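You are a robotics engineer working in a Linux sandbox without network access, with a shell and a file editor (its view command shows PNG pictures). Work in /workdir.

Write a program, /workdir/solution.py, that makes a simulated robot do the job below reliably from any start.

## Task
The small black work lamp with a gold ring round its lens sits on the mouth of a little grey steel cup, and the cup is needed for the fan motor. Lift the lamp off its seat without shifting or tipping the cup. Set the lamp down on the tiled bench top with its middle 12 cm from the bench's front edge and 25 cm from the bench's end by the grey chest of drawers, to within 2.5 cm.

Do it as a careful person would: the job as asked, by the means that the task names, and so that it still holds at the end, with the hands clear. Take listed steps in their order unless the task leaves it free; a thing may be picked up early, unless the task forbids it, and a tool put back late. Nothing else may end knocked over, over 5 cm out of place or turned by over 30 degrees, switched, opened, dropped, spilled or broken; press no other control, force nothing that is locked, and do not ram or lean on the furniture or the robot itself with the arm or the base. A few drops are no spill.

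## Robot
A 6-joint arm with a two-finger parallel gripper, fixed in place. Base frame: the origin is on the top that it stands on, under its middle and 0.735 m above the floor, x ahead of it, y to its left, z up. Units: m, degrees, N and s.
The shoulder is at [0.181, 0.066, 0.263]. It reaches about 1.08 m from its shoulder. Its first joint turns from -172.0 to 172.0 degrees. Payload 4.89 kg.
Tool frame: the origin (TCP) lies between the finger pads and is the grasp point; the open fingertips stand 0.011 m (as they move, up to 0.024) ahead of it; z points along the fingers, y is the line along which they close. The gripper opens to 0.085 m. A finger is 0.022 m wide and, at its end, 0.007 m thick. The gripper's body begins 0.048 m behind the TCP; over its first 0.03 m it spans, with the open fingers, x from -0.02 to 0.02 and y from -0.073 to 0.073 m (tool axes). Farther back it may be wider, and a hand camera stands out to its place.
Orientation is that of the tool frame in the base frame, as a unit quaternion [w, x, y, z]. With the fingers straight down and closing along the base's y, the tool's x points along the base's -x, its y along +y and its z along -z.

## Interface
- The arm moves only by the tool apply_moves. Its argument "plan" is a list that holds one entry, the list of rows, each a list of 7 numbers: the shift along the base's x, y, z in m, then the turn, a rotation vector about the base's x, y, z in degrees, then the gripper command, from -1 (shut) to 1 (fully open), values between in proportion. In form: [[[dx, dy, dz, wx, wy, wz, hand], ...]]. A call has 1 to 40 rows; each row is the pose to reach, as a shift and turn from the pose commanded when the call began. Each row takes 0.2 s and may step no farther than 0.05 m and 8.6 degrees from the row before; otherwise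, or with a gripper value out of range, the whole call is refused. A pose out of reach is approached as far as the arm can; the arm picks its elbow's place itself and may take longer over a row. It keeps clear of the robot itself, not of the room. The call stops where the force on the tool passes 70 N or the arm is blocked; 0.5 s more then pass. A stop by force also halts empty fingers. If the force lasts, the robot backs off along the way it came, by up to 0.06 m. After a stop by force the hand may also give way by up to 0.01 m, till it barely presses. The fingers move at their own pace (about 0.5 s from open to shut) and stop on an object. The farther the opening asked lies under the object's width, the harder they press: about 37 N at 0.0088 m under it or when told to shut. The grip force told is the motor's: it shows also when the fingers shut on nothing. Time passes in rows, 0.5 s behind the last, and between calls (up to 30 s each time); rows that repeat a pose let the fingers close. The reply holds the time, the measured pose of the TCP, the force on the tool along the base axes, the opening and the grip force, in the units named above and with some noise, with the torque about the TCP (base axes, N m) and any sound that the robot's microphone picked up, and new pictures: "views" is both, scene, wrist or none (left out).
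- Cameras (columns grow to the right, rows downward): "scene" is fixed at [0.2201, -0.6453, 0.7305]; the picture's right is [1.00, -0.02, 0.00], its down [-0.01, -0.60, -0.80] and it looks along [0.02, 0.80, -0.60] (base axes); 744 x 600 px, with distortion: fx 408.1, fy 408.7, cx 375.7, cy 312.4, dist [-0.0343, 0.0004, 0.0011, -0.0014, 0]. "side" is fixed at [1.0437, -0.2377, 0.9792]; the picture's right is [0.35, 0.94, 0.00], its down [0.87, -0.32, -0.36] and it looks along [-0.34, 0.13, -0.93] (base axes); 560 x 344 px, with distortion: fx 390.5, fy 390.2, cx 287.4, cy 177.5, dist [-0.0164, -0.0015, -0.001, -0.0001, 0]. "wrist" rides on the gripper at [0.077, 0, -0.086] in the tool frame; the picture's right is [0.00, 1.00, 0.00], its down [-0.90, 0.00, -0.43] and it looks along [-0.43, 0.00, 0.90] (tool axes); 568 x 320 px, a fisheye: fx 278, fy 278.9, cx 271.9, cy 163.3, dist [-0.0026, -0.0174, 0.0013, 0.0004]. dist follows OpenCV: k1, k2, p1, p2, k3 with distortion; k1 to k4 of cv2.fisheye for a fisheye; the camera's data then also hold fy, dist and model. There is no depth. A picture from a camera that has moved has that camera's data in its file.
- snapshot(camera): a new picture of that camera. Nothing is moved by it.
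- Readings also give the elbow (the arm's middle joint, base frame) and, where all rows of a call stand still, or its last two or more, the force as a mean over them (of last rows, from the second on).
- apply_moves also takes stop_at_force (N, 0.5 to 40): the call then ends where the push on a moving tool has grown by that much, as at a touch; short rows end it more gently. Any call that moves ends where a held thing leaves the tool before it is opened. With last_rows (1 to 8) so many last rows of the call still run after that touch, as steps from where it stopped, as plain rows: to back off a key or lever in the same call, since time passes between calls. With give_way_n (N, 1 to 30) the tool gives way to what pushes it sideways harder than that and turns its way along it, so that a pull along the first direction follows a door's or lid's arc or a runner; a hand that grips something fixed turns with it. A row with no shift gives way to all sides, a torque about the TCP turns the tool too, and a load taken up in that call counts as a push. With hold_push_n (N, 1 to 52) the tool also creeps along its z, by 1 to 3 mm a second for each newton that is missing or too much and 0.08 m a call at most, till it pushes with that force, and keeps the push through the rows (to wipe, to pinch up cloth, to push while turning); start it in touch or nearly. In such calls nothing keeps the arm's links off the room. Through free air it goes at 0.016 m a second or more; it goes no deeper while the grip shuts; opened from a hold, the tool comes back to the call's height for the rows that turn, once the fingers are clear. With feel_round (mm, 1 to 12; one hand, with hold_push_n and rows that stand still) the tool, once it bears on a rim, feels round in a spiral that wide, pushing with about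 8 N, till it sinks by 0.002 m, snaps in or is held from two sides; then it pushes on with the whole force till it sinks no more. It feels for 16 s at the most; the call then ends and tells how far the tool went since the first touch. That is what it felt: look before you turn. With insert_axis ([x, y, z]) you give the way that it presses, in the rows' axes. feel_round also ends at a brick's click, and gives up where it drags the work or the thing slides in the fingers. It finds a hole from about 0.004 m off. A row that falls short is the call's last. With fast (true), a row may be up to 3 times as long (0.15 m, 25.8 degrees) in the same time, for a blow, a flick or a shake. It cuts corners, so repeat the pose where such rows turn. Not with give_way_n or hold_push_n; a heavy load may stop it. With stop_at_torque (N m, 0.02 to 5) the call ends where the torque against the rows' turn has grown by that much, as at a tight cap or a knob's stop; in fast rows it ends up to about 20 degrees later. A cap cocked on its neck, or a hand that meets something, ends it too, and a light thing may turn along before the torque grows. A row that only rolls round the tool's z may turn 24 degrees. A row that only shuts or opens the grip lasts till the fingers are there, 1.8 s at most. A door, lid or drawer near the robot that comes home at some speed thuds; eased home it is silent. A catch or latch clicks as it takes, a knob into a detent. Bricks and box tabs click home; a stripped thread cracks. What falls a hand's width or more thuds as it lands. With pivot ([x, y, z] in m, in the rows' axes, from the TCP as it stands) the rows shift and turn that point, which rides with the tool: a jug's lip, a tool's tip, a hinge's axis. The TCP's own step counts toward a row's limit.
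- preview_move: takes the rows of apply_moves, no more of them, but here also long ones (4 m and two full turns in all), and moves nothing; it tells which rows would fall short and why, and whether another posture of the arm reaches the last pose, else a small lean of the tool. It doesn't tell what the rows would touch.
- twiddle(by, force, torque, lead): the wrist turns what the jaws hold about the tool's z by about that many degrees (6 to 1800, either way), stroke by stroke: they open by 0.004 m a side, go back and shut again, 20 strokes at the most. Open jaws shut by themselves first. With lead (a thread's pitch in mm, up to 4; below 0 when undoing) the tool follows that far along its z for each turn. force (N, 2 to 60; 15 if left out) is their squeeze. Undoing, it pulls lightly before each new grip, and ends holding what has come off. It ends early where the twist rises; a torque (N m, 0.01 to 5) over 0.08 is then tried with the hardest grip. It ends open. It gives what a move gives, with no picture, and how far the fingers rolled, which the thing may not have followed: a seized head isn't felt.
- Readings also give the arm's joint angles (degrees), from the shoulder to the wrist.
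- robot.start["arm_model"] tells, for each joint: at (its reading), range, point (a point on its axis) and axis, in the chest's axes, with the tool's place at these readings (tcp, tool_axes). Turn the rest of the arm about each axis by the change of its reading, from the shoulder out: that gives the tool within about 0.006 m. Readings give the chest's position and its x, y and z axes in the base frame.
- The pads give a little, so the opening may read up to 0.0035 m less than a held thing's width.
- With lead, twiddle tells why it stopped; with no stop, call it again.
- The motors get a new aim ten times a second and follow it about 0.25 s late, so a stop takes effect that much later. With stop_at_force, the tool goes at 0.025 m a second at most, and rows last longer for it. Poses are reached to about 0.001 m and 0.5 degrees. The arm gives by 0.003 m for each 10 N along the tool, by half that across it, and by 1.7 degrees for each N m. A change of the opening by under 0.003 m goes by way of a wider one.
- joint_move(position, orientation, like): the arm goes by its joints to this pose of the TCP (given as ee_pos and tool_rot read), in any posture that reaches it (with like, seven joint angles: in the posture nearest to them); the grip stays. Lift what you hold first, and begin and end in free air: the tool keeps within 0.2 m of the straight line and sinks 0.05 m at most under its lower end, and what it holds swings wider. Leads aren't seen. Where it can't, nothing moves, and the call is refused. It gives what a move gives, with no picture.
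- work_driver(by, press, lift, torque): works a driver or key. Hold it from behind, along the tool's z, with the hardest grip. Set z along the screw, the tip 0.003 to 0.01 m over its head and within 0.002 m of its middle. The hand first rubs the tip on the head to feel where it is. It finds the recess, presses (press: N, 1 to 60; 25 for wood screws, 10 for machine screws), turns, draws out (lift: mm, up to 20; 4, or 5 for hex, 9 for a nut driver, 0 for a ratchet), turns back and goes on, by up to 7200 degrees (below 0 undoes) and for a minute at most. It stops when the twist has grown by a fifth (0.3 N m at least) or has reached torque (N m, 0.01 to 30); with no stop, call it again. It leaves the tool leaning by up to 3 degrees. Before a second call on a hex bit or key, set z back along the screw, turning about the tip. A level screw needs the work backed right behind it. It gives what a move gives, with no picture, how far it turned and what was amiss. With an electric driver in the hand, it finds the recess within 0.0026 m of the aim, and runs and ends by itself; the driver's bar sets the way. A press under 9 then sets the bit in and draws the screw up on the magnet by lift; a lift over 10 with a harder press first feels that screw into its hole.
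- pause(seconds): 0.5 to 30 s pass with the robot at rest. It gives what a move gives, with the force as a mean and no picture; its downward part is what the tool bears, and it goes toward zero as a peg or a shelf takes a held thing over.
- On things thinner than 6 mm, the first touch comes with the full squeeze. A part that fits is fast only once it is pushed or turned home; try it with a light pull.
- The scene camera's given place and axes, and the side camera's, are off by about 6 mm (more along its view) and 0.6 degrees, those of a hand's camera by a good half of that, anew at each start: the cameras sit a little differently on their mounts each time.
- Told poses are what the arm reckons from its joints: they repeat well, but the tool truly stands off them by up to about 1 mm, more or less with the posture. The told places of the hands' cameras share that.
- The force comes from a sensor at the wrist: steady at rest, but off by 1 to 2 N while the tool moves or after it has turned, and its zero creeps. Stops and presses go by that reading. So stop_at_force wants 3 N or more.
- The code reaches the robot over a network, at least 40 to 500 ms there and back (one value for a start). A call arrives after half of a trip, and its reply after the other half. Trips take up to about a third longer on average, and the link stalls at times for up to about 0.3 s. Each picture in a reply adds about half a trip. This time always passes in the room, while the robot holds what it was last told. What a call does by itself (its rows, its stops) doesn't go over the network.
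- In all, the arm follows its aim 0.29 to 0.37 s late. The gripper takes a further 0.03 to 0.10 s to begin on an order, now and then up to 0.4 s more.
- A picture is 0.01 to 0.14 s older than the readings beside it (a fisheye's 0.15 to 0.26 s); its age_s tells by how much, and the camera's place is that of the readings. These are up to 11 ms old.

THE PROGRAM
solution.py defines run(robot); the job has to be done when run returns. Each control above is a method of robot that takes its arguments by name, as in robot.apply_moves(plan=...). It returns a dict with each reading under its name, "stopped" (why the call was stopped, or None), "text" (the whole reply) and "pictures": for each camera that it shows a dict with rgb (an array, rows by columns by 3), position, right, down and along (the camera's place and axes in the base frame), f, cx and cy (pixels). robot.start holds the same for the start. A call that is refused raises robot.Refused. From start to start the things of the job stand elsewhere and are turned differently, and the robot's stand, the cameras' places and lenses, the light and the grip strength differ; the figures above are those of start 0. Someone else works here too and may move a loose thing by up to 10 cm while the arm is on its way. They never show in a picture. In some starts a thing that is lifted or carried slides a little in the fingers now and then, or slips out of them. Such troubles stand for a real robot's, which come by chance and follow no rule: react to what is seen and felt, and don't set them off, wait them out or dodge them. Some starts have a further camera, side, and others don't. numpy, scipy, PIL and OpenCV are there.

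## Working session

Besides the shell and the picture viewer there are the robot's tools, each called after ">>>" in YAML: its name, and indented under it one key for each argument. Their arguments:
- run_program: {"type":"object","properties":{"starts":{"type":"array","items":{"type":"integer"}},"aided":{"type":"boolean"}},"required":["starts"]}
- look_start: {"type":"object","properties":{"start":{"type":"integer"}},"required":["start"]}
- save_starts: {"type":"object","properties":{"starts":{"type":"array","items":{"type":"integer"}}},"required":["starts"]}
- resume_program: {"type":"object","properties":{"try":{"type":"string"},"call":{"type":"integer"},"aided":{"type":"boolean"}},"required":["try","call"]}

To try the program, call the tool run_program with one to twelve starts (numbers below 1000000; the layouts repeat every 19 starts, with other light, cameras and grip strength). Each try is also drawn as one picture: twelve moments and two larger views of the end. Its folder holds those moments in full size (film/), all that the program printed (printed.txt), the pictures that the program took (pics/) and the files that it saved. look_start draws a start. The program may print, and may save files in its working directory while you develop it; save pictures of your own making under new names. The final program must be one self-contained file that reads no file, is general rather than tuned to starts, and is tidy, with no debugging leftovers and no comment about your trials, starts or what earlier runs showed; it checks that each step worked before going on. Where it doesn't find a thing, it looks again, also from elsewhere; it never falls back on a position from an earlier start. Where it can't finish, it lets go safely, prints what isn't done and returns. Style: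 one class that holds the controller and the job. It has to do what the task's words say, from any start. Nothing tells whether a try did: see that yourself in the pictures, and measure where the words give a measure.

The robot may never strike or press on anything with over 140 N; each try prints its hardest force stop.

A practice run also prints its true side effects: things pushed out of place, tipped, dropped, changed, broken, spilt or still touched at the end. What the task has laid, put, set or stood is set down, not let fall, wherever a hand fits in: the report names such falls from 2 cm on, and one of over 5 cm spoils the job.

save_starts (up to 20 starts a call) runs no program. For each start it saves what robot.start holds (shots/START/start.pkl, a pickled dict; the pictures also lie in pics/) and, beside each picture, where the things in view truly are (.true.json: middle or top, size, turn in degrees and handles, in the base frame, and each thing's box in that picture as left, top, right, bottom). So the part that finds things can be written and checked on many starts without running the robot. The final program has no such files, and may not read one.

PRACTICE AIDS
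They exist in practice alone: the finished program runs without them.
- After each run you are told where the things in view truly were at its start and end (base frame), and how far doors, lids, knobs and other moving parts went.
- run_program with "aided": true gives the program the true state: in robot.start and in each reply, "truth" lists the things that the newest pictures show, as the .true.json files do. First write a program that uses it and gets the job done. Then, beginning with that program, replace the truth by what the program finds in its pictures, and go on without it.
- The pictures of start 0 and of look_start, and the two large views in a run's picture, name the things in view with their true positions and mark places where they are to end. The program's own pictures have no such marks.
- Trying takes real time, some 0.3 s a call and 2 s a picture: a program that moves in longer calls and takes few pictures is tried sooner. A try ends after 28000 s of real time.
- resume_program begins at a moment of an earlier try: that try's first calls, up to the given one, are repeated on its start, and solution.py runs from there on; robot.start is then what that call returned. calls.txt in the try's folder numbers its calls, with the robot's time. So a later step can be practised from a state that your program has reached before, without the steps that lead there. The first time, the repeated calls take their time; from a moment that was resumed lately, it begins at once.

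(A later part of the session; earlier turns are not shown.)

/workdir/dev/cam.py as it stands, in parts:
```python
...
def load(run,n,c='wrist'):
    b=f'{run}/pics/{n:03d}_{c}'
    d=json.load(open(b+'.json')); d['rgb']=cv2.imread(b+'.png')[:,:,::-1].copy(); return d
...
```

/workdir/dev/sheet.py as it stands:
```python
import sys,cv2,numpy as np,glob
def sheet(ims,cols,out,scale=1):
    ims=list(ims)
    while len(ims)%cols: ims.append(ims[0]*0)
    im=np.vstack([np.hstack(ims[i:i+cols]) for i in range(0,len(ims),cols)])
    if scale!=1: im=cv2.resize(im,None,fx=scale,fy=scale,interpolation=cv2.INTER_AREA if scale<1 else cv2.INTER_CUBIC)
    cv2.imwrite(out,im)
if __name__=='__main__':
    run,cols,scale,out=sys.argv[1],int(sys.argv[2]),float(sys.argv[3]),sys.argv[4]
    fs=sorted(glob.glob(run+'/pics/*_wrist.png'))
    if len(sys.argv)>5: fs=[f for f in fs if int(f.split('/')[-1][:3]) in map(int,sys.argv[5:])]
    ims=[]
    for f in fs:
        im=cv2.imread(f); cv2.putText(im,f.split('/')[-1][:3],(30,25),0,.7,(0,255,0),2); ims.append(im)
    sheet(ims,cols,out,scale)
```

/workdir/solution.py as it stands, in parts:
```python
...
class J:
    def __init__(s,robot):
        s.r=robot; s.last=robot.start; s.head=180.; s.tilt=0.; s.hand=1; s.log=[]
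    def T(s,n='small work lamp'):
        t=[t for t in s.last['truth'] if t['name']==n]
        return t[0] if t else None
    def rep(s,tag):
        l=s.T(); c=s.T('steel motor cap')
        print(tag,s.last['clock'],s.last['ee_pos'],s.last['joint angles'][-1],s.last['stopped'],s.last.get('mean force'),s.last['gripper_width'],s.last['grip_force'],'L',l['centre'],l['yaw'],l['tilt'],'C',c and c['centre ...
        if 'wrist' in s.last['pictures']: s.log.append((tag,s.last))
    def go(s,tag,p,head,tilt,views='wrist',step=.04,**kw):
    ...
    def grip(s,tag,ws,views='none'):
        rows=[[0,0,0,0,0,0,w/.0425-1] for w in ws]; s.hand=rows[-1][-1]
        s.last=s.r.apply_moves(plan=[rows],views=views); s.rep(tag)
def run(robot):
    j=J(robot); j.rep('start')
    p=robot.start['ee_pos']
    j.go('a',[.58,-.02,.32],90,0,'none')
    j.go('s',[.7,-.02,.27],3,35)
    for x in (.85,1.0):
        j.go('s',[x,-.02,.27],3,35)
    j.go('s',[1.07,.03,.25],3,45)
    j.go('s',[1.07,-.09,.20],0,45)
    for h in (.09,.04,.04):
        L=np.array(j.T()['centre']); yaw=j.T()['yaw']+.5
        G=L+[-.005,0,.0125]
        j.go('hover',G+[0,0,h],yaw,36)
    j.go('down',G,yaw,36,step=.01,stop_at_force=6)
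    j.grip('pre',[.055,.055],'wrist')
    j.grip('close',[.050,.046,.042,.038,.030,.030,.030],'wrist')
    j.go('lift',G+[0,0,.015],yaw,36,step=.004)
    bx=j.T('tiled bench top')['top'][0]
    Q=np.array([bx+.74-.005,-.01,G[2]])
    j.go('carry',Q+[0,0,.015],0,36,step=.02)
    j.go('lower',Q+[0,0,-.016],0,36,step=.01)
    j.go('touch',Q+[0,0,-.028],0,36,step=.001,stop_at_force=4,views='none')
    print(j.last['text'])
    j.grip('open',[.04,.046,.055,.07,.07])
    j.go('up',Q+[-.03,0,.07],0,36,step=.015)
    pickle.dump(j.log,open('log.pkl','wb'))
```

```bash
cd /workdir/dev; python3 -c "
import pickle,cv2,numpy as np
from sheet import sheet
ims=[]
for s in (9,12):
    for tag,r in pickle.load(open(f'../runs/005_start{s}/log.pkl','rb')):
        if tag in ('down','pre','close','lift','lower','up'):
            im=r['pictures']['wrist']['rgb'][:,:,::-1].copy(); cv2.putText(im,f'{s} {tag}',(30,25),0,.7,(0,255,0),2); ims.append(im)
sheet(ims,3,'../view/a.jpg')
"
```

```text
(no output)
```

View /workdir/view/a.jpg

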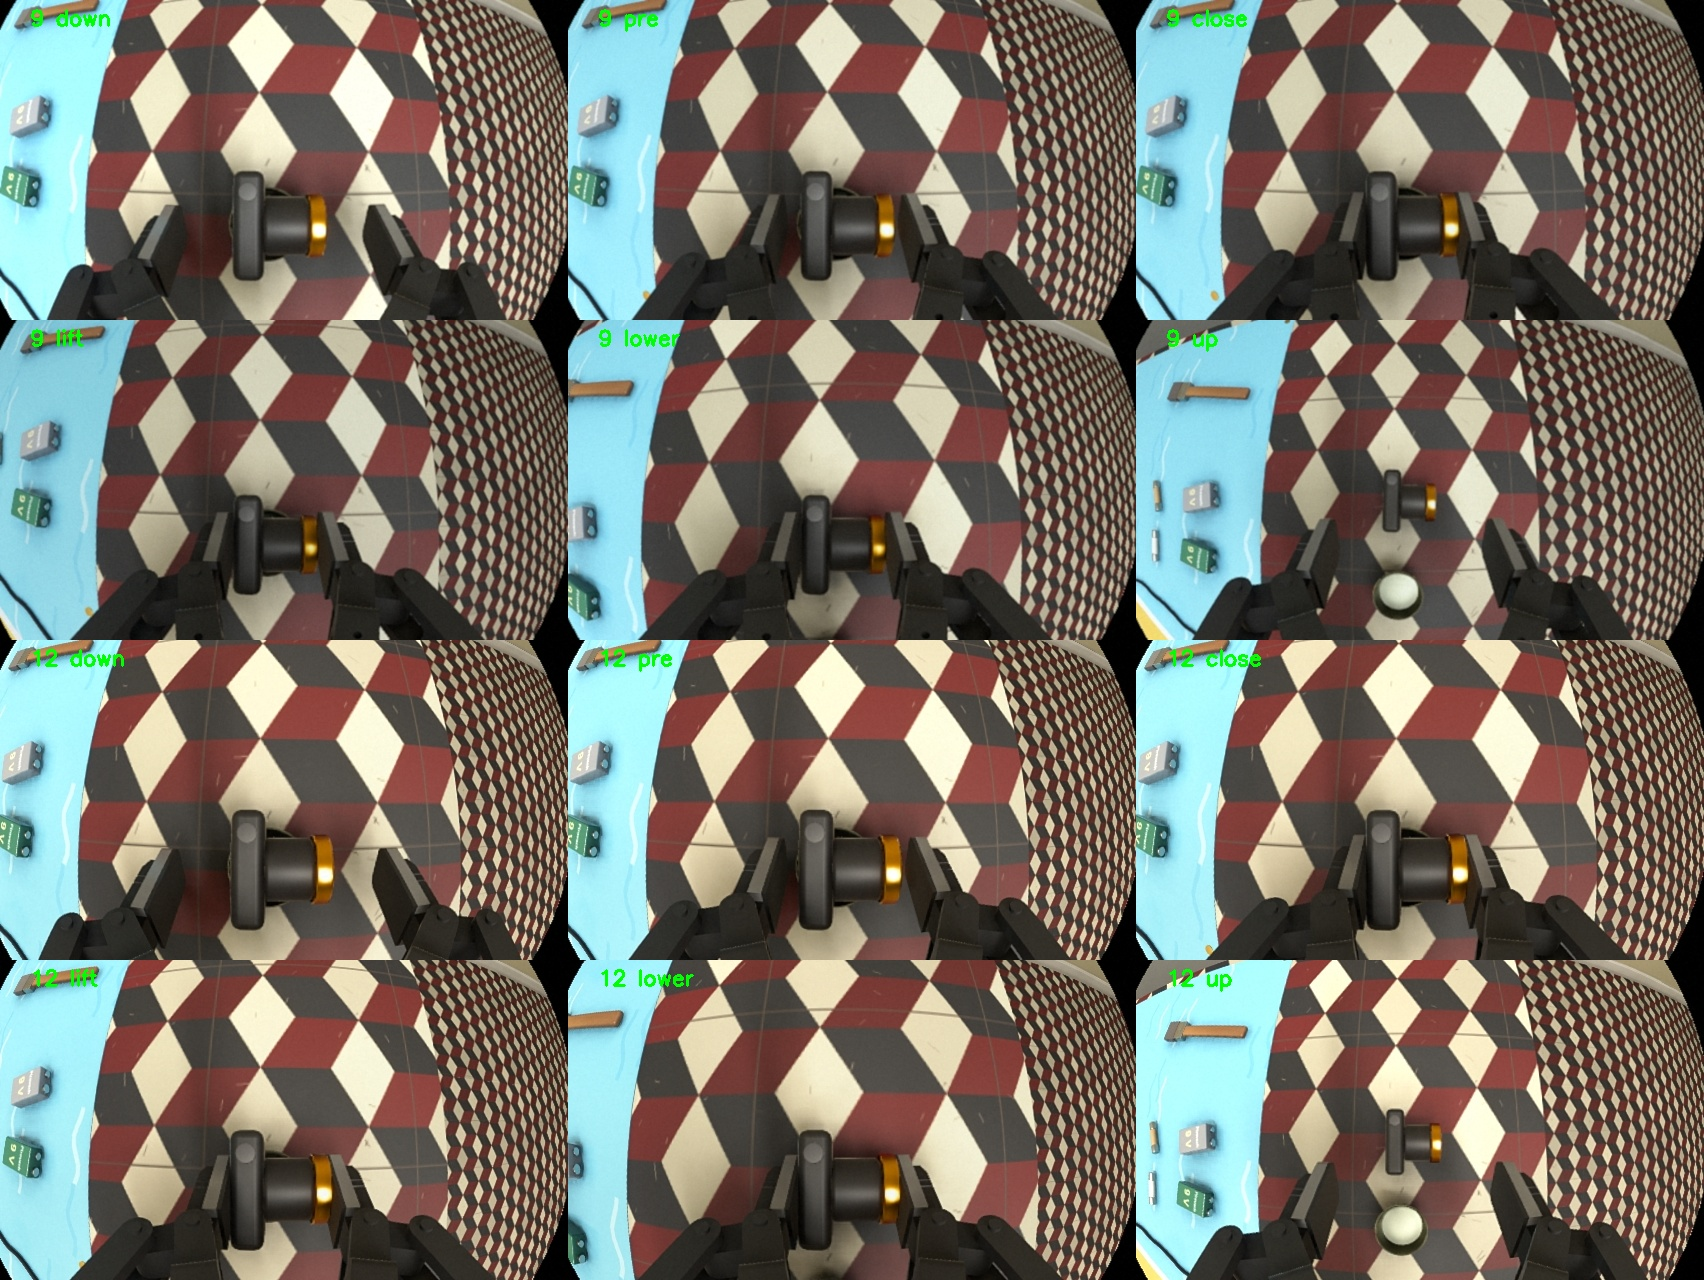

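```bash
cd /workdir; python3 - <<'EOF'
s=open('solution.py').read()
s=s.replace("        print(tag,","        s.txt.append((tag,").replace("or 'heard' in k])","or 'heard' in k]))").replace("s.log=[]","s.log=[]; s.txt=[]")
s=s[:s.index('def run(robot)')]+'''def run(robot):
    j=J(robot); j.rep('start')
    for p,h,t in [((.66,0,.2),180,0),((.72,0,.2),90,18),((.72,-.02,.2),3,36),((.88,-.02,.2),3,36),((1.02,.03,.22),3,45),((1.07,-.08,.17),0,45)]:
        j.go('s',p,h,t)
    for d in ((-.07,0,.06),(0,0,.045)):
        L=np.array(j.T()['centre']); yaw=j.T()['yaw']+.5
        G=L+[-.005,0,.0125]
        j.go('hover',G+d,yaw,36)
    j.txt.append(robot.preview_move(plan=[[[0,0,.01,0,0,0,1]]])['text'])
    j.txt.append([k for k in robot.preview_move(plan=[[[0,0,.01,0,0,0,1]]])])
    j.txt.append(robot.preview_move(plan=[[[0,0,.01,0,0,-a,1] for a in range(1,16)]])['text'])
    j.grip('pre',[.065,.065])
    j.go('down',G,yaw,36,step=.01,stop_at_force=6)
    j.grip('close',[.056,.050,.046,.042,.038,.030,.030],'wrist')
    j.go('lift',G+[0,0,.015],yaw,36,step=.004)
    bx=j.T('tiled bench top')['top'][0]
    Q=np.array([bx+.74-.005,-.01,G[2]]); d=np.linalg.norm(Q-G); z=.015
    if d>.12:
        M=G+(Q-G)*.08/d
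        j.go('off',M+[0,0,.015],yaw,36,step=.02)
        z=-.007
        j.go('low',M+[0,0,z],yaw,36,step=.005,stop_at_force=4)
    j.go('carry',Q+[0,0,z],0,36,step=.02)
    j.go('touch',Q+[0,0,-.028],0,36,step=.0015,stop_at_force=4,views='none')
    j.grip('open',[.04,.046,.055,.07,.07])
    j.go('up',Q+[-.03,0,.07],0,36,step=.015)
    pickle.dump(j.log,open('log.pkl','wb'))
    open('log.txt','w').write('\\n'.join(map(str,j.txt)))
'''
open('solution.py','w').write(s); open('dev/aided.py','w').write(s)
EOF
```

```text
(no output)
```

>>> run_program:
  starts: [6,7,8,11,13,15,17,19,20,29,31,37]
  aided: true

```text
start 6: the program ran to its end; ended at 47 s after 19 calls; force stops 0; side effects: none; picture: runs/006_start6/film.png
truly, at the start (base frame, m): small work lamp middle [0.977, -0.006, 0.038], turned 0.0 degrees; tiled bench top top [0.35, 0.0, 0.0], turned 0.0 degrees
truly, at the end (base frame, m): small work lamp middle [1.09, -0.01, 0.016], turned 0.0 degrees; tiled bench top top [0.35, 0.0, 0.0], turned 0.0 degrees; work lamp button middle [1.105, 0.004, 0.029], slid to -0.0 (shut 0.0, open 0.002); steel motor cap middle [0.977, 0.0, 0.011], turned 0.0 degrees; block battery middle [1.03, 0.209, 0.01], turned 170.0 degrees; block battery middle [1.09, 0.209, 0.01], turned -170.0 degrees; cartridge fuse middle [1.03, 0.298, 0.006], turned 0.0 degrees; cartridge fuse middle [1.091, 0.298, 0.006], turned 20.0 degrees; dusting brush middle [1.218, 0.239, 0.006], turned 80.0 degrees; fan cord middle [0.837, 0.273, 0.007]
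truly, parts that move: power strip switch turns from -12 (shut) to 12 (open) degrees: 12 at the start, 12 to 12 on the way, 12 at the end; work lamp button slides from 0 (shut) to 2 (open) mm: -0 at the start, -0 to -0 on the way, -0 at the end

start 7: the program ran to its end; ended at 55 s after 21 calls; force stops 0; side effects: none; picture: runs/006_start7/film.png
truly, at the start (base frame, m): small work lamp middle [0.92, -0.006, 0.038], turned 0.0 degrees; tiled bench top top [0.35, 0.0, 0.0], turned 0.0 degrees; soldering gun plug middle [0.424, 0.168, 0.039], turned -9.0 degrees; power strip switch middle [0.43, 0.2, 0.03], turned to 12.0 degrees (shut -12.0, open 12.0); soldering gun cord middle [0.421, 0.229, 0.023]; power strip middle [0.437, 0.247, 0.014], turned -9.0 degrees; red multimeter probe middle [0.284, 0.32, 0.004], turned 160.0 degrees; red analogue probe middle [0.466, 0.381, 0.049], turned -71.0 degrees; black analogue probe middle [0.371, 0.403, 0.049], turned -148.0 degrees; paper scrap middle [0.381, 0.416, 0.045], its own corners [[0.368, 0.381, 0.045], [0.411, 0.394, 0.045], [0.394, 0.452, 0.045], [0.351, 0.439, 0.045]], 100% lying open; steel wire middle [0.5, 0.397, 0.047], turned 0.0 degrees; red clip jaw middle [0.237, 0.369, 0.052], turned to -0.0 degrees (shut 0.0, open 28.0); white connector middle [0.35, 0.43, 0.051], turned 0.0 degrees; crocodile clip middle [0.238, 0.37, 0.047], turned 50.0 degrees; power circuit board middle [0.289, 0.444, 0.094], turned 13.0 degrees; red clip lead middle [0.222, 0.317, 0.015]
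truly, at the end (base frame, m): small work lamp middle [1.091, -0.009, 0.016], turned 0.0 degrees; tiled bench top top [0.35, 0.0, 0.0], turned 0.0 degrees; work lamp button middle [1.105, 0.005, 0.029], slid to -0.0 (shut 0.0, open 0.002); steel motor cap middle [0.92, 0.0, 0.011], turned 0.0 degrees; block battery middle [1.03, 0.209, 0.01], turned 170.0 degrees; block battery middle [1.09, 0.209, 0.01], turned -170.0 degrees; cartridge fuse middle [1.03, 0.298, 0.006], turned 0.0 degrees; cartridge fuse middle [1.091, 0.298, 0.006], turned 20.0 degrees; dusting brush middle [1.218, 0.239, 0.006], turned 80.0 degrees; fan cord middle [0.837, 0.273, 0.007]
truly, parts that move: power strip switch turns from -12 (shut) to 12 (open) degrees: 12 at the start, 12 to 12 on the way, 12 at the end; red clip jaw turns from 0 (shut) to 28 (open) degrees: -0 at the start, -0 to -0 on the way, -0 at the end; work lamp button slides from 0 (shut) to 2 (open) mm: -0 at the start, -0 to -0 on the way, -0 at the end

start 8: the program ran to its end; ended at 46 s after 21 calls; force stops 0; side effects: none; picture: runs/006_start8/film.png
truly, at the start (base frame, m): small work lamp middle [0.965, -0.006, 0.038], turned 0.0 degrees; tiled bench top top [0.35, 0.0, 0.0], turned 0.0 degrees; red analogue probe middle [0.466, 0.381, 0.049], turned -71.0 degrees; soldering gun trigger middle [0.397, 0.488, 0.1], slid to -0.0 (shut 0.0, open 0.004); steel wire middle [0.5, 0.397, 0.047], turned 0.0 degrees; black analogue probe middle [0.371, 0.403, 0.049], turned -148.0 degrees; paper scrap middle [0.381, 0.416, 0.045], its own corners [[0.368, 0.381, 0.045], [0.411, 0.394, 0.045], [0.394, 0.452, 0.045], [0.351, 0.439, 0.045]], 100% lying open; soldering gun middle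 [0.391, 0.497, 0.106], turned 2.0 degrees; white connector middle [0.35, 0.43, 0.051], turned 0.0 degrees; brass fitting middle [0.547, 0.443, 0.063], turned 23.0 degrees; small flat screwdriver middle [0.531, 0.493, 0.07], turned -5.0 degrees; power circuit board middle [0.289, 0.444, 0.094], turned 13.0 degrees; stout screwdriver middle [0.568, 0.488, 0.099], turned 50.0 degrees; thermostat middle [0.586, 0.39, 0.055], turned 35.0 degrees; food box lid middle [0.294, 0.455, 0.081], turned -22.0 degrees; soldering gun cord middle [0.421, 0.229, 0.023]
truly, at the end (base frame, m): small work lamp middle [1.09, -0.011, 0.016], turned 0.0 degrees; tiled bench top top [0.35, 0.0, 0.0], turned 0.0 degrees; work lamp button middle [1.105, 0.002, 0.029], slid to -0.0 (shut 0.0, open 0.002); steel motor cap middle [0.965, 0.0, 0.011], turned 0.0 degrees; block battery middle [1.03, 0.209, 0.01], turned 170.0 degrees; block battery middle [1.09, 0.209, 0.01], turned -170.0 degrees; cartridge fuse middle [1.03, 0.298, 0.006], turned 0.0 degrees; cartridge fuse middle [1.091, 0.298, 0.006], turned 20.0 degrees; dusting brush middle [1.218, 0.239, 0.006], turned 80.0 degrees; fan cord middle [0.837, 0.273, 0.007]
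truly, parts that move: soldering gun trigger slides from 0 (shut) to 4 (open) mm: -0 at the start, -0 to -0 on the way, -0 at the end; power strip switch turns from -12 (shut) to 12 (open) degrees: 12 at the start, 12 to 12 on the way, 12 at the end; work lamp button slides from 0 (shut) to 2 (open) mm: -0 at the start, -0 to -0 on the way, -0 at the end

start 11: the program ran to its end; ended at 46 s after 21 calls; force stops 0; side effects: none; picture: runs/006_start11/film.png
truly, at the start (base frame, m): small work lamp middle [0.762, -0.006, 0.038], turned 0.0 degrees; tiled bench top top [0.35, 0.0, 0.0], turned 0.0 degrees; soldering gun plug middle [0.424, 0.168, 0.039], turned -9.0 degrees; power strip switch middle [0.43, 0.2, 0.03], turned to 12.0 degrees (shut -12.0, open 12.0); soldering gun cord middle [0.421, 0.229, 0.023]; thermostat middle [0.586, 0.39, 0.055], turned 35.0 degrees; power strip middle [0.437, 0.247, 0.014], turned -9.0 degrees; fan plug middle [0.655, 0.372, 0.034], turned -10.0 degrees; steel cap middle [0.577, 0.341, 0.008], turned 0.0 degrees; steel motor cap middle [0.762, 0.0, 0.011], turned 0.0 degrees; socket block middle [0.655, 0.372, 0.012], turned -10.0 degrees; steel wire middle [0.5, 0.397, 0.047], turned 0.0 degrees; washer middle [0.529, 0.409, 0.046], turned 0.0 degrees; red analogue probe middle [0.466, 0.381, 0.049], turned -71.0 degrees; brass fitting middle [0.547, 0.443, 0.063], turned 23.0 degrees; fan cord middle [0.837, 0.273, 0.007]
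truly, at the end (base frame, m): small work lamp middle [1.091, -0.011, 0.016], turned 0.0 degrees; tiled bench top top [0.35, 0.0, 0.0], turned 0.0 degrees; work lamp button middle [1.106, 0.003, 0.029], slid to -0.0 (shut 0.0, open 0.002); block battery middle [1.03, 0.209, 0.01], turned 170.0 degrees; block battery middle [1.09, 0.209, 0.01], turned -170.0 degrees; steel motor cap middle [0.762, 0.0, 0.011], turned 0.0 degrees; cartridge fuse middle [1.03, 0.298, 0.006], turned 0.0 degrees; cartridge fuse middle [1.091, 0.298, 0.006], turned 20.0 degrees; dusting brush middle [1.218, 0.239, 0.006], turned 80.0 degrees; fan cord middle [0.837, 0.273, 0.007]
truly, parts that move: power strip switch turns from -12 (shut) to 12 (open) degrees: 12 at the start, 12 to 12 on the way, 12 at the end; work lamp button slides from 0 (shut) to 2 (open) mm: -0 at the start, -0 to -0 on the way, -0 at the end

start 13: the program ran to its end; ended at 47 s after 21 calls; force stops 0; side effects: none; picture: runs/006_start13/film.png
truly, at the start (base frame, m): small work lamp middle [0.963, -0.006, 0.038], turned 0.0 degrees; tiled bench top top [0.35, 0.0, 0.0], turned 0.0 degrees
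truly, at the end (base frame, m): small work lamp middle [1.09, -0.01, 0.016], turned 0.0 degrees; tiled bench top top [0.35, 0.0, 0.0], turned 0.0 degrees; work lamp button middle [1.105, 0.004, 0.029], slid to -0.0 (shut 0.0, open 0.002); steel motor cap middle [0.963, 0.0, 0.011], turned 0.0 degrees; block battery middle [1.03, 0.209, 0.01], turned 170.0 degrees; block battery middle [1.09, 0.209, 0.01], turned -170.0 degrees; cartridge fuse middle [1.03, 0.298, 0.006], turned 0.0 degrees; cartridge fuse middle [1.091, 0.298, 0.006], turned 20.0 degrees; dusting brush middle [1.218, 0.239, 0.006], turned 80.0 degrees; fan cord middle [0.837, 0.273, 0.007]
truly, parts that move: power strip switch turns from -12 (shut) to 12 (open) degrees: 12 at the start, 12 to 12 on the way, 12 at the end; work lamp button slides from 0 (shut) to 2 (open) mm: -0 at the start, -0 to -0 on the way, -0 at the end

start 15: the program ran to its end; ended at 50 s after 19 calls; force stops 0; side effects: none; picture: runs/006_start15/film.png
truly, at the start (base frame, m): small work lamp middle [0.959, -0.006, 0.038], turned 0.0 degrees; tiled bench top top [0.3, 0.0, 0.0], turned 0.0 degrees; soldering gun plug middle [0.374, 0.168, 0.039], turned -9.0 degrees; power strip switch middle [0.38, 0.2, 0.03], turned to 12.0 degrees (shut -12.0, open 12.0); soldering gun cord middle [0.371, 0.229, 0.023]; power strip middle [0.387, 0.247, 0.014], turned -9.0 degrees; steel cap middle [0.527, 0.341, 0.008], turned 0.0 degrees
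truly, at the end (base frame, m): small work lamp middle [1.041, -0.011, 0.016], turned 0.0 degrees; tiled bench top top [0.3, 0.0, 0.0], turned 0.0 degrees; work lamp button middle [1.056, 0.003, 0.029], slid to -0.0 (shut 0.0, open 0.002); steel motor cap middle [0.959, 0.0, 0.011], turned 0.0 degrees; block battery middle [0.98, 0.209, 0.01], turned 170.0 degrees; block battery middle [1.04, 0.209, 0.01], turned -170.0 degrees; cartridge fuse middle [0.98, 0.298, 0.006], turned 0.0 degrees; cartridge fuse middle [1.041, 0.298, 0.006], turned 20.0 degrees; dusting brush middle [1.168, 0.239, 0.006], turned 80.0 degrees; fan cord middle [0.787, 0.273, 0.007]
truly, parts that move: power strip switch turns from -12 (shut) to 12 (open) degrees: 12 at the start, 12 to 12 on the way, 12 at the end; work lamp button slides from 0 (shut) to 2 (open) mm: -0 at the start, -0 to -0 on the way, -0 at the end

start 17: the program ran to its end; ended at 51 s after 21 calls; force stops 0; side effects: none; picture: runs/006_start17/film.png
truly, at the start (base frame, m): small work lamp middle [0.806, -0.006, 0.038], turned 0.0 degrees; tiled bench top top [0.35, 0.0, 0.0], turned 0.0 degrees
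truly, at the end (base frame, m): small work lamp middle [1.091, -0.011, 0.016], turned -1.0 degrees; tiled bench top top [0.35, 0.0, 0.0], turned 0.0 degrees; work lamp button middle [1.106, 0.003, 0.029], slid to -0.0 (shut 0.0, open 0.002); block battery middle [1.03, 0.209, 0.01], turned 170.0 degrees; block battery middle [1.09, 0.209, 0.01], turned -170.0 degrees; steel motor cap middle [0.806, 0.0, 0.011], turned 0.0 degrees; cartridge fuse middle [1.03, 0.298, 0.006], turned 0.0 degrees; cartridge fuse middle [1.091, 0.298, 0.006], turned 20.0 degrees; dusting brush middle [1.218, 0.239, 0.006], turned 80.0 degrees; fan cord middle [0.837, 0.273, 0.007]
truly, parts that move: power strip switch turns from -12 (shut) to 12 (open) degrees: 12 at the start, 12 to 12 on the way, 12 at the end; work lamp button slides from 0 (shut) to 2 (open) mm: -0 at the start, -0 to -0 on the way, -0 at the end

start 19: the program ran to its end; ended at 48 s after 21 calls; force stops 0; side effects: none; picture: runs/006_start19/film.png
truly, at the start (base frame, m): small work lamp middle [0.763, -0.006, 0.038], turned 0.0 degrees; tiled bench top top [0.35, 0.0, 0.0], turned 0.0 degrees; soldering gun trigger middle [0.397, 0.488, 0.1], slid to -0.0 (shut 0.0, open 0.004); red analogue probe middle [0.466, 0.381, 0.049], turned -71.0 degrees; black analogue probe middle [0.371, 0.403, 0.049], turned -148.0 degrees; steel wire middle [0.5, 0.397, 0.047], turned 0.0 degrees; soldering gun middle [0.391, 0.497, 0.106], turned 2.0 degrees; paper scrap middle [0.381, 0.416, 0.045], its own corners [[0.368, 0.381, 0.045], [0.411, 0.394, 0.045], [0.394, 0.452, 0.045], [0.351, 0.439, 0.045]], 100% lying open; power circuit board middle [0.289, 0.444, 0.094], turned 13.0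 degrees; white connector middle [0.35, 0.43, 0.051], turned 0.0 degrees; brass fitting middle [0.547, 0.443, 0.063], turned 23.0 degrees; small flat screwdriver middle [0.531, 0.493, 0.07], turned -5.0 degrees; food box lid middle [0.294, 0.455, 0.081], turned -22.0 degrees; stout screwdriver middle [0.568, 0.488, 0.099], turned 50.0 degrees; thermostat middle [0.586, 0.39, 0.055], turned 35.0 degrees; small flat screwdriver middle [0.532, 0.492, 0.056], turned 0.0 degrees
truly, at the end (base frame, m): small work lamp middle [1.091, -0.01, 0.016], turned 0.0 degrees; tiled bench top top [0.35, 0.0, 0.0], turned 0.0 degrees; work lamp button middle [1.106, 0.004, 0.029], slid to -0.0 (shut 0.0, open 0.002); block battery middle [1.03, 0.209, 0.01], turned 170.0 degrees; block battery middle [1.09, 0.209, 0.01], turned -170.0 degrees; steel motor cap middle [0.763, 0.0, 0.011], turned 0.0 degrees; cartridge fuse middle [1.03, 0.298, 0.006], turned 0.0 degrees; cartridge fuse middle [1.091, 0.298, 0.006], turned 20.0 degrees; dusting brush middle [1.218, 0.239, 0.006], turned 80.0 degrees; fan cord middle [0.837, 0.273, 0.007]
truly, parts that move: soldering gun trigger slides from 0 (shut) to 4 (open) mm: -0 at the start, -0 to -0 on the way, -0 at the end; power strip switch turns from -12 (shut) to 12 (open) degrees: 12 at the start, 12 to 12 on the way, 12 at the end; work lamp button slides from 0 (shut) to 2 (open) mm: -0 at the start, -0 to -0 on the way, -0 at the end

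start 20: the program ran to its end; ended at 47 s after 19 calls; force stops 0; side effects: none; picture: runs/006_start20/film.png
truly, at the start (base frame, m): small work lamp middle [0.976, -0.006, 0.038], turned 0.0 degrees; tiled bench top top [0.35, 0.0, 0.0], turned 0.0 degrees
truly, at the end (base frame, m): small work lamp middle [1.091, -0.01, 0.016], turned -1.0 degrees; tiled bench top top [0.35, 0.0, 0.0], turned 0.0 degrees; work lamp button middle [1.107, 0.003, 0.029], slid to -0.0 (shut 0.0, open 0.002); steel motor cap middle [0.976, 0.0, 0.011], turned 0.0 degrees; block battery middle [1.03, 0.209, 0.01], turned 170.0 degrees; block battery middle [1.09, 0.209, 0.01], turned -170.0 degrees; cartridge fuse middle [1.03, 0.298, 0.006], turned 0.0 degrees; cartridge fuse middle [1.091, 0.298, 0.006], turned 20.0 degrees; dusting brush middle [1.218, 0.239, 0.006], turned 80.0 degrees; fan cord middle [0.837, 0.273, 0.007]
truly, parts that move: power strip switch turns from -12 (shut) to 12 (open) degrees: 12 at the start, 12 to 12 on the way, 12 at the end; work lamp button slides from 0 (shut) to 2 (open) mm: -0 at the start, -0 to -0 on the way, -0 at the end

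start 29: the program ran to its end; ended at 46 s after 21 calls; force stops 0; side effects: none; picture: runs/006_start29/film.png
truly, at the start (base frame, m): small work lamp middle [0.843, -0.006, 0.038], turned 0.0 degrees; tiled bench top top [0.25, 0.0, 0.0], turned 0.0 degrees
truly, at the end (base frame, m): small work lamp middle [0.99, -0.009, 0.016], turned 0.0 degrees; tiled bench top top [0.25, 0.0, 0.0], turned 0.0 degrees; work lamp button middle [1.005, 0.005, 0.029], slid to -0.0 (shut 0.0, open 0.002); steel motor cap middle [0.843, 0.0, 0.011], turned 0.0 degrees; block battery middle [0.93, 0.209, 0.01], turned 170.0 degrees; block battery middle [0.99, 0.209, 0.01], turned -170.0 degrees; cartridge fuse middle [0.93, 0.298, 0.006], turned 0.0 degrees; cartridge fuse middle [0.991, 0.298, 0.006], turned 20.0 degrees; dusting brush middle [1.118, 0.239, 0.006], turned 80.0 degrees; fan cord middle [0.737, 0.273, 0.007]
truly, parts that move: work lamp button slides from 0 (shut) to 2 (open) mm: -0 at the start, -0 to -0 on the way, -0 at the end

start 31: the program ran to its end; ended at 48 s after 19 calls; force stops 0; side effects: none; picture: runs/006_start31/film.png
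truly, at the start (base frame, m): small work lamp middle [1.023, -0.006, 0.038], turned 0.0 degrees; tiled bench top top [0.35, 0.0, 0.0], turned 0.0 degrees; soldering gun plug middle [0.424, 0.168, 0.039], turned -9.0 degrees; power strip switch middle [0.43, 0.2, 0.03], turned to 12.0 degrees (shut -12.0, open 12.0); soldering gun cord middle [0.421, 0.229, 0.023]; power strip middle [0.437, 0.247, 0.014], turned -9.0 degrees; red multimeter probe middle [0.284, 0.32, 0.004], turned 160.0 degrees
truly, at the end (base frame, m): small work lamp middle [1.09, -0.01, 0.016], turned -1.0 degrees; tiled bench top top [0.35, 0.0, 0.0], turned 0.0 degrees; work lamp button middle [1.105, 0.003, 0.029], slid to -0.0 (shut 0.0, open 0.002); steel motor cap middle [1.023, 0.0, 0.011], turned 0.0 degrees; block battery middle [1.03, 0.209, 0.01], turned 170.0 degrees; block battery middle [1.09, 0.209, 0.01], turned -170.0 degrees; cartridge fuse middle [1.03, 0.298, 0.006], turned 0.0 degrees; cartridge fuse middle [1.091, 0.298, 0.006], turned 20.0 degrees; dusting brush middle [1.218, 0.239, 0.006], turned 80.0 degrees; fan cord middle [0.837, 0.273, 0.007]
truly, parts that move: power strip switch turns from -12 (shut) to 12 (open) degrees: 12 at the start, 12 to 12 on the way, 12 at the end; work lamp button slides from 0 (shut) to 2 (open) mm: -0 at the start, -0 to -0 on the way, -0 at the end

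start 37: the program ran to its end; ended at 47 s after 21 calls; force stops 0; side effects: none; picture: runs/006_start37/film.png
truly, at the start (base frame, m): small work lamp middle [0.87, 0.066, 0.038], turned 0.0 degrees; tiled bench top top [0.35, 0.0, 0.0], turned 0.0 degrees; soldering gun plug middle [0.424, 0.168, 0.039], turned -9.0 degrees; power strip switch middle [0.43, 0.2, 0.03], turned to 12.0 degrees (shut -12.0, open 12.0); soldering gun cord middle [0.421, 0.229, 0.023]; steel motor cap middle [0.87, 0.072, 0.011], turned 0.0 degrees; power strip middle [0.437, 0.247, 0.014], turned -9.0 degrees; steel cap middle [0.577, 0.341, 0.008], turned 0.0 degrees; fan plug middle [0.655, 0.372, 0.034], turned -10.0 degrees; thermostat middle [0.586, 0.39, 0.055], turned 35.0 degrees; fan cord middle [0.837, 0.273, 0.007]; socket block middle [0.655, 0.372, 0.012], turned -10.0 degrees; washer middle [0.545, 0.407, 0.046], turned 0.0 degrees; steel wire middle [0.5, 0.397, 0.047], turned 0.0 degrees; washer middle [0.529, 0.409, 0.046], turned 0.0 degrees; red analogue probe middle [0.466, 0.381, 0.049], turned -71.0 degrees
truly, at the end (base frame, m): small work lamp middle [1.091, -0.008, 0.016], turned 0.0 degrees; tiled bench top top [0.35, 0.0, 0.0], turned 0.0 degrees; work lamp button middle [1.106, 0.005, 0.029], slid to -0.0 (shut 0.0, open 0.002); steel motor cap middle [0.87, 0.072, 0.011], turned 0.0 degrees; block battery middle [1.03, 0.209, 0.01], turned 170.0 degrees; block battery middle [1.09, 0.209, 0.01], turned -170.0 degrees; cartridge fuse middle [1.03, 0.298, 0.006], turned 0.0 degrees; cartridge fuse middle [1.091, 0.298, 0.006], turned 20.0 degrees; dusting brush middle [1.218, 0.239, 0.006], turned 80.0 degrees; fan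 cord middle [0.837, 0.273, 0.007]
truly, parts that move: power strip switch turns from -12 (shut) to 12 (open) degrees: 12 at the start, 12 to 12 on the way, 12 at the end; work lamp button slides from 0 (shut) to 2 (open) mm: -0 at the start, -0 to -0 on the way, -0 at the end; fan dial turns from 90 (shut) to 180 (open) degrees: 90 at the start, 90 to 90 on the way, 90 at the end
```

```bash
cd /workdir/dev; grep -v "^(" ../runs/006_start37/log.txt | cut -c1-400; python3 -c "
import pickle,glob,numpy as np
for f in sorted(glob.glob('../runs/006_*/log.pkl')):
    o=[]
    for tag,r in pickle.load(open(f,'rb')):
        l=r['truth'][0]
        if tag in ('close','lift','off','low','carry'): o.append(f\"{tag} {1000*(r['ee_pos'][2]-l['centre'][2]):.0f}/{l['tilt']}\"+('!' if r['stopped'] else ''))
        if tag=='close': g=r['grip_force']
    print(f.split('/')[2],g,*o)
"
```

```text
every row is in reach
['stopped', 'text', 'every row is in reach', 'truth', 'pictures']
would fall short: row 4, 5, 6, 7, 8, 9, 10, 11, 12, 13, 14, 15 (row 4: joint 6 at its end (1 is at the shoulder); short by 0.003 m and 3.0 degrees; another posture of the arm reaches the last pose)
006_start11 40.3 close 12/1 lift 13/1 off 13/0 low 12/0 carry 12/0
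006_start13 24.8 close 13/0 lift 13/0 off 16/3 low 15/3 carry 15/3
006_start15 35.2 close 13/0 lift 14/0 carry 13/0
006_start17 34.9 close 13/2 lift 13/2 off 13/2 low 13/2 carry 12/2
006_start19 42.3 close 13/1 lift 13/0 off 13/0 low 13/0 carry 14/1
006_start20 18.8 close 13/1 lift 13/1 carry 13/1
006_start29 19.2 close 12/0 lift 13/0 off 12/0 low 13/1 carry 13/0
006_start31 33.5 close 11/0 lift 12/0 carry 13/1
006_start37 36.6 close 13/0 lift 13/0 off 14/1 low 13/1 carry 15/3
006_start6 23.1 close 13/0 lift 13/1 carry 13/1
006_start7 31.1 close 13/0 lift 13/0 off 13/0 low 13/1 carry 13/0
006_start8 34.8 close 13/1 lift 13/1 off 12/1 low 13/1 carry 13/1
```

```bash
cd /workdir/dev; cat > v1.py <<'EOF'
import itertools
import cv2
import numpy as np
from scipy.optimize import least_squares
from scipy.spatial.transform import Rotation
from scipy.ndimage import map_coordinates

MAP_CORNER = np.array([0.40, -0.35])
MAP_SHAPE = (700, 1150)
MAP_STEP = 0.001

class LampJob:
    def __init__(self):
        self.mount = np.zeros(6)

    def make_view(self, reply):
        view = dict(reply["pictures"]["wrist"])
        view["axes"] = np.array([view["right"], view["down"], view["along"]], float)
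        rows, cols = np.indices(view["rgb"].shape[:2])
        free = (np.hypot(cols - view["cx"], rows - view["cy"]) < view["f"]).astype(np.uint8)
        tool = Rotation.from_quat(np.roll(reply["tool_rot"], -1))
        half = reply["gripper_width"] / 2
        tip = np.interp(2 * half, [0.0, 0.04, 0.065, 0.085], [0.024, 0.022, 0.018, 0.011])
        finger = np.array([(x, y, tip) for x in (-0.012, 0.012) for y in (half, half + 0.012)]
                          + [(x, y, -0.05) for x in (-0.02, 0.02) for y in (half, 0.08)])
        for side in (-1, 1):
            corners = self.project(view, tool.apply(finger * [1, side, 1]) + reply["ee_pos"])
            cv2.fillConvexPoly(free, cv2.convexHull(np.rint(corners).astype(np.int32)), 0)
        view["free"] = free
        return view

    def camera(self, view):
        """The wrist camera's place and axes (as rows), corrected for how it sits on its mount."""
        turn = Rotation.from_rotvec(self.mount[3:]).as_matrix()
        return view["position"] + self.mount[:3] @ view["axes"], turn @ view["axes"]

    @staticmethod
    def bend(view, angle):
        return angle * np.polyval([*view["dist"][::-1], 1.0], angle ** 2)

    def project(self, view, points):
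        place, axes = self.camera(view)
        local = (points - place) @ axes.T
        radius = np.hypot(local[..., 0], local[..., 1]) + 1e-12
        scale = self.bend(view, np.arctan2(radius, local[..., 2])) / radius
        return local[..., :2] * scale[..., None] * [view["f"], view["fy"]] + [view["cx"], view["cy"]]

    def locate(self, view, pixels, height):
        place, axes = self.camera(view)
        flat = (np.asarray(pixels) - [view["cx"], view["cy"]]) / [view["f"], view["fy"]]
        radius = np.linalg.norm(flat, axis=-1, keepdims=True) + 1e-12
        angles = np.linspace(0, 1.5, 300)
        angle = np.interp(radius, self.bend(view, angles), angles)
        rays = np.concatenate([flat / radius * np.sin(angle), np.cos(angle)], -1) @ axes
        return place + rays * (height - place[2]) / np.minimum(rays[..., 2:], -1e-6)

    def bench_map(self, view):
        rows, cols = np.indices(MAP_SHAPE)
        points = np.dstack([cols * MAP_STEP + MAP_CORNER[0], rows * MAP_STEP + MAP_CORNER[1], 0 * rows])
        pixels = self.project(view, points).astype(np.float32)
        shade = np.log(view["rgb"].astype(np.float32) + 20)
        seen = cv2.remap(cv2.erode(view["free"], np.ones((21, 21), np.uint8)), pixels, None, cv2.INTER_NEAREST)
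        return cv2.remap(shade, pixels, None, cv2.INTER_LINEAR, borderMode=cv2.BORDER_REPLICATE), seen > 0

    def match_tiles(self, first, second, reach):
        half = 14
        (image, seen), (other, other_seen) = first, second
        size = 2 * (half + reach) + 1
        both = cv2.erode((seen & other_seen).astype(np.uint8), np.ones((size, size), np.uint8), borderValue=0)
        both[np.abs(np.arange(MAP_SHAPE[0]) * MAP_STEP + MAP_CORNER[1]) > 0.11] = 0
        corners = cv2.goodFeaturesToTrack(image[..., 1], 40, 0.1, 20, mask=both, blockSize=9)
        pairs = []
        for col, row in [] if corners is None else corners.reshape(-1, 2).astype(int):
            patch = image[row - half:row + half + 1, col - half:col + half + 1]
            window = other[row - half - reach:row + half + reach + 1, col - half - reach:col + half + reach + 1]
            score = cv2.matchTemplate(window, patch, cv2.TM_CCOEFF_NORMED)
            _, best, _, (u, v) = cv2.minMaxLoc(score)
            if best > 0.9 and 0 < u < 2 * reach and 0 < v < 2 * reach:
                before, after = score[[v, v - 1], [u - 1, u]], score[[v, v + 1], [u + 1, u]]
                shift = np.array([u, v]) - reach + (after - before) / (2 * (2 * best - before - after) + 1e-9)
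                pairs.append([(col, row), (col, row) + shift])
        flat = np.reshape(pairs, (-1, 2, 2)) * MAP_STEP + MAP_CORNER
        return np.pad(flat, ((0, 0), (0, 0), (0, 1)))

    def calibrate(self, views):
        for reach in (24, 4):
            maps = [self.bench_map(view) for view in views]
            matches = []
            for i, j in itertools.combinations(range(len(views)), 2):
                points = self.match_tiles(maps[i], maps[j], reach)
                matches.append([(views[k], self.project(views[k], points[:, n])) for n, k in enumerate((i, j))])
            def misfit(mount):
                self.mount = mount
                gaps = [self.locate(*a, 0.0) - self.locate(*b, 0.0) for a, b in matches]
                return np.concatenate([np.vstack(gaps)[:, :2].ravel() / 0.001, mount / ([0.004] * 3 + [0.007] * 3)])
            fit = least_squares(misfit, self.mount, loss="soft_l1", x_scale=0.005)
            fit = least_squares(misfit, fit.x, loss="cauchy", x_scale=0.005)
            self.mount = fit.x
            gaps = np.abs(fit.fun[:-6])
            self.info = (len(gaps)//2, np.median(gaps), np.percentile(gaps, 90))
EOF
cat > t1.py <<'EOF'
import pickle,glob,time,sys
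from v1 import *
from sheet import sheet
np.set_printoptions(precision=2,suppress=True)
ims=[]
for f in sorted(glob.glob('../runs/006_*/log.pkl')):
    log=pickle.load(open(f,'rb')); j=LampJob(); t=time.time()
    vs=[j.make_view(r) for tag,r in log if tag=='s']
    j.calibrate(vs)
    print(f.split('/')[2],j.mount[:3]*1000,np.degrees(j.mount[3:]),np.array(j.info),round(time.time()-t,1))
    pickle.dump(j.mount,open('mount_'+f.split('/')[2]+'.pkl','wb'))
    if len(ims)<6:
        ms=[j.bench_map(v) for v in vs]
        S=0;N=0;A=0;n=0
        for (a,sa),(b,sb) in itertools.combinations(ms,2):
            d=(a-b)[...,1]; w=(sa&sb).astype(np.float32); d=d-cv2.blur(d*w,(25,25))/(cv2.blur(w,(25,25))+1e-6)
            S=S+np.abs(d)*w; N=N+w
        for a,sa in ms: A=A+(np.exp(a)-20)*sa[...,None]; n=n+sa[...,None]
        ims+=[(A/np.maximum(n,1))[::-1,:,::-1].astype(np.uint8),np.dstack([np.clip(S/np.maximum(N,1)*400,0,255)[::-1].astype(np.uint8)]*3)]
sheet(ims,2,'../view/a.jpg',.6)
EOF
python3 t1.py
```

```text
006_start11 [ 0.21 -0.57 -0.6 ] [ 0.25  0.07 -0.13] [267.     0.19   0.55] 1.6
006_start13 [ 3.83  1.85 -9.52] [-0.38  0.26  0.34] [238.     0.2    0.59] 1.6
006_start15 [ 1.02 -2.21  1.84] [ 0.4  -0.12  0.21] [226.     0.17   0.44] 1.4
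006_start17 [-3.43 -1.29 -4.86] [-0.02 -0.16  0.4 ] [255.     0.2    0.55] 1.4
006_start19 [1.05 1.28 1.29] [0.03 0.1  0.32] [243.     0.18   0.51] 1.5
006_start20 [-0.71  0.26  8.73] [ 0.   -0.04 -0.24] [205.     0.14   0.34] 1.5
006_start29 [-0.39 -2.06 -0.76] [ 0.13  0.14 -0.1 ] [244.     0.2    0.53] 1.5
006_start31 [-4.11 -0.9   0.16] [ 0.34 -0.16 -0.18] [254.     0.15   0.39] 1.5
006_start37 [0.59 3.96 4.04] [ 0.07 -0.04  0.07] [242.     0.2    0.58] 1.5
006_start6 [-0.93 -2.67  2.85] [ 0.04 -0.07 -0.02] [231.     0.17   0.39] 1.4
006_start7 [1.06 2.76 7.22] [ 0.38 -0.09 -0.13] [225.     0.21   0.52] 1.5
006_start8 [ 3.62  3.84 -4.69] [-0.09  0.15  0.1 ] [231.     0.22   0.58] 1.6
```

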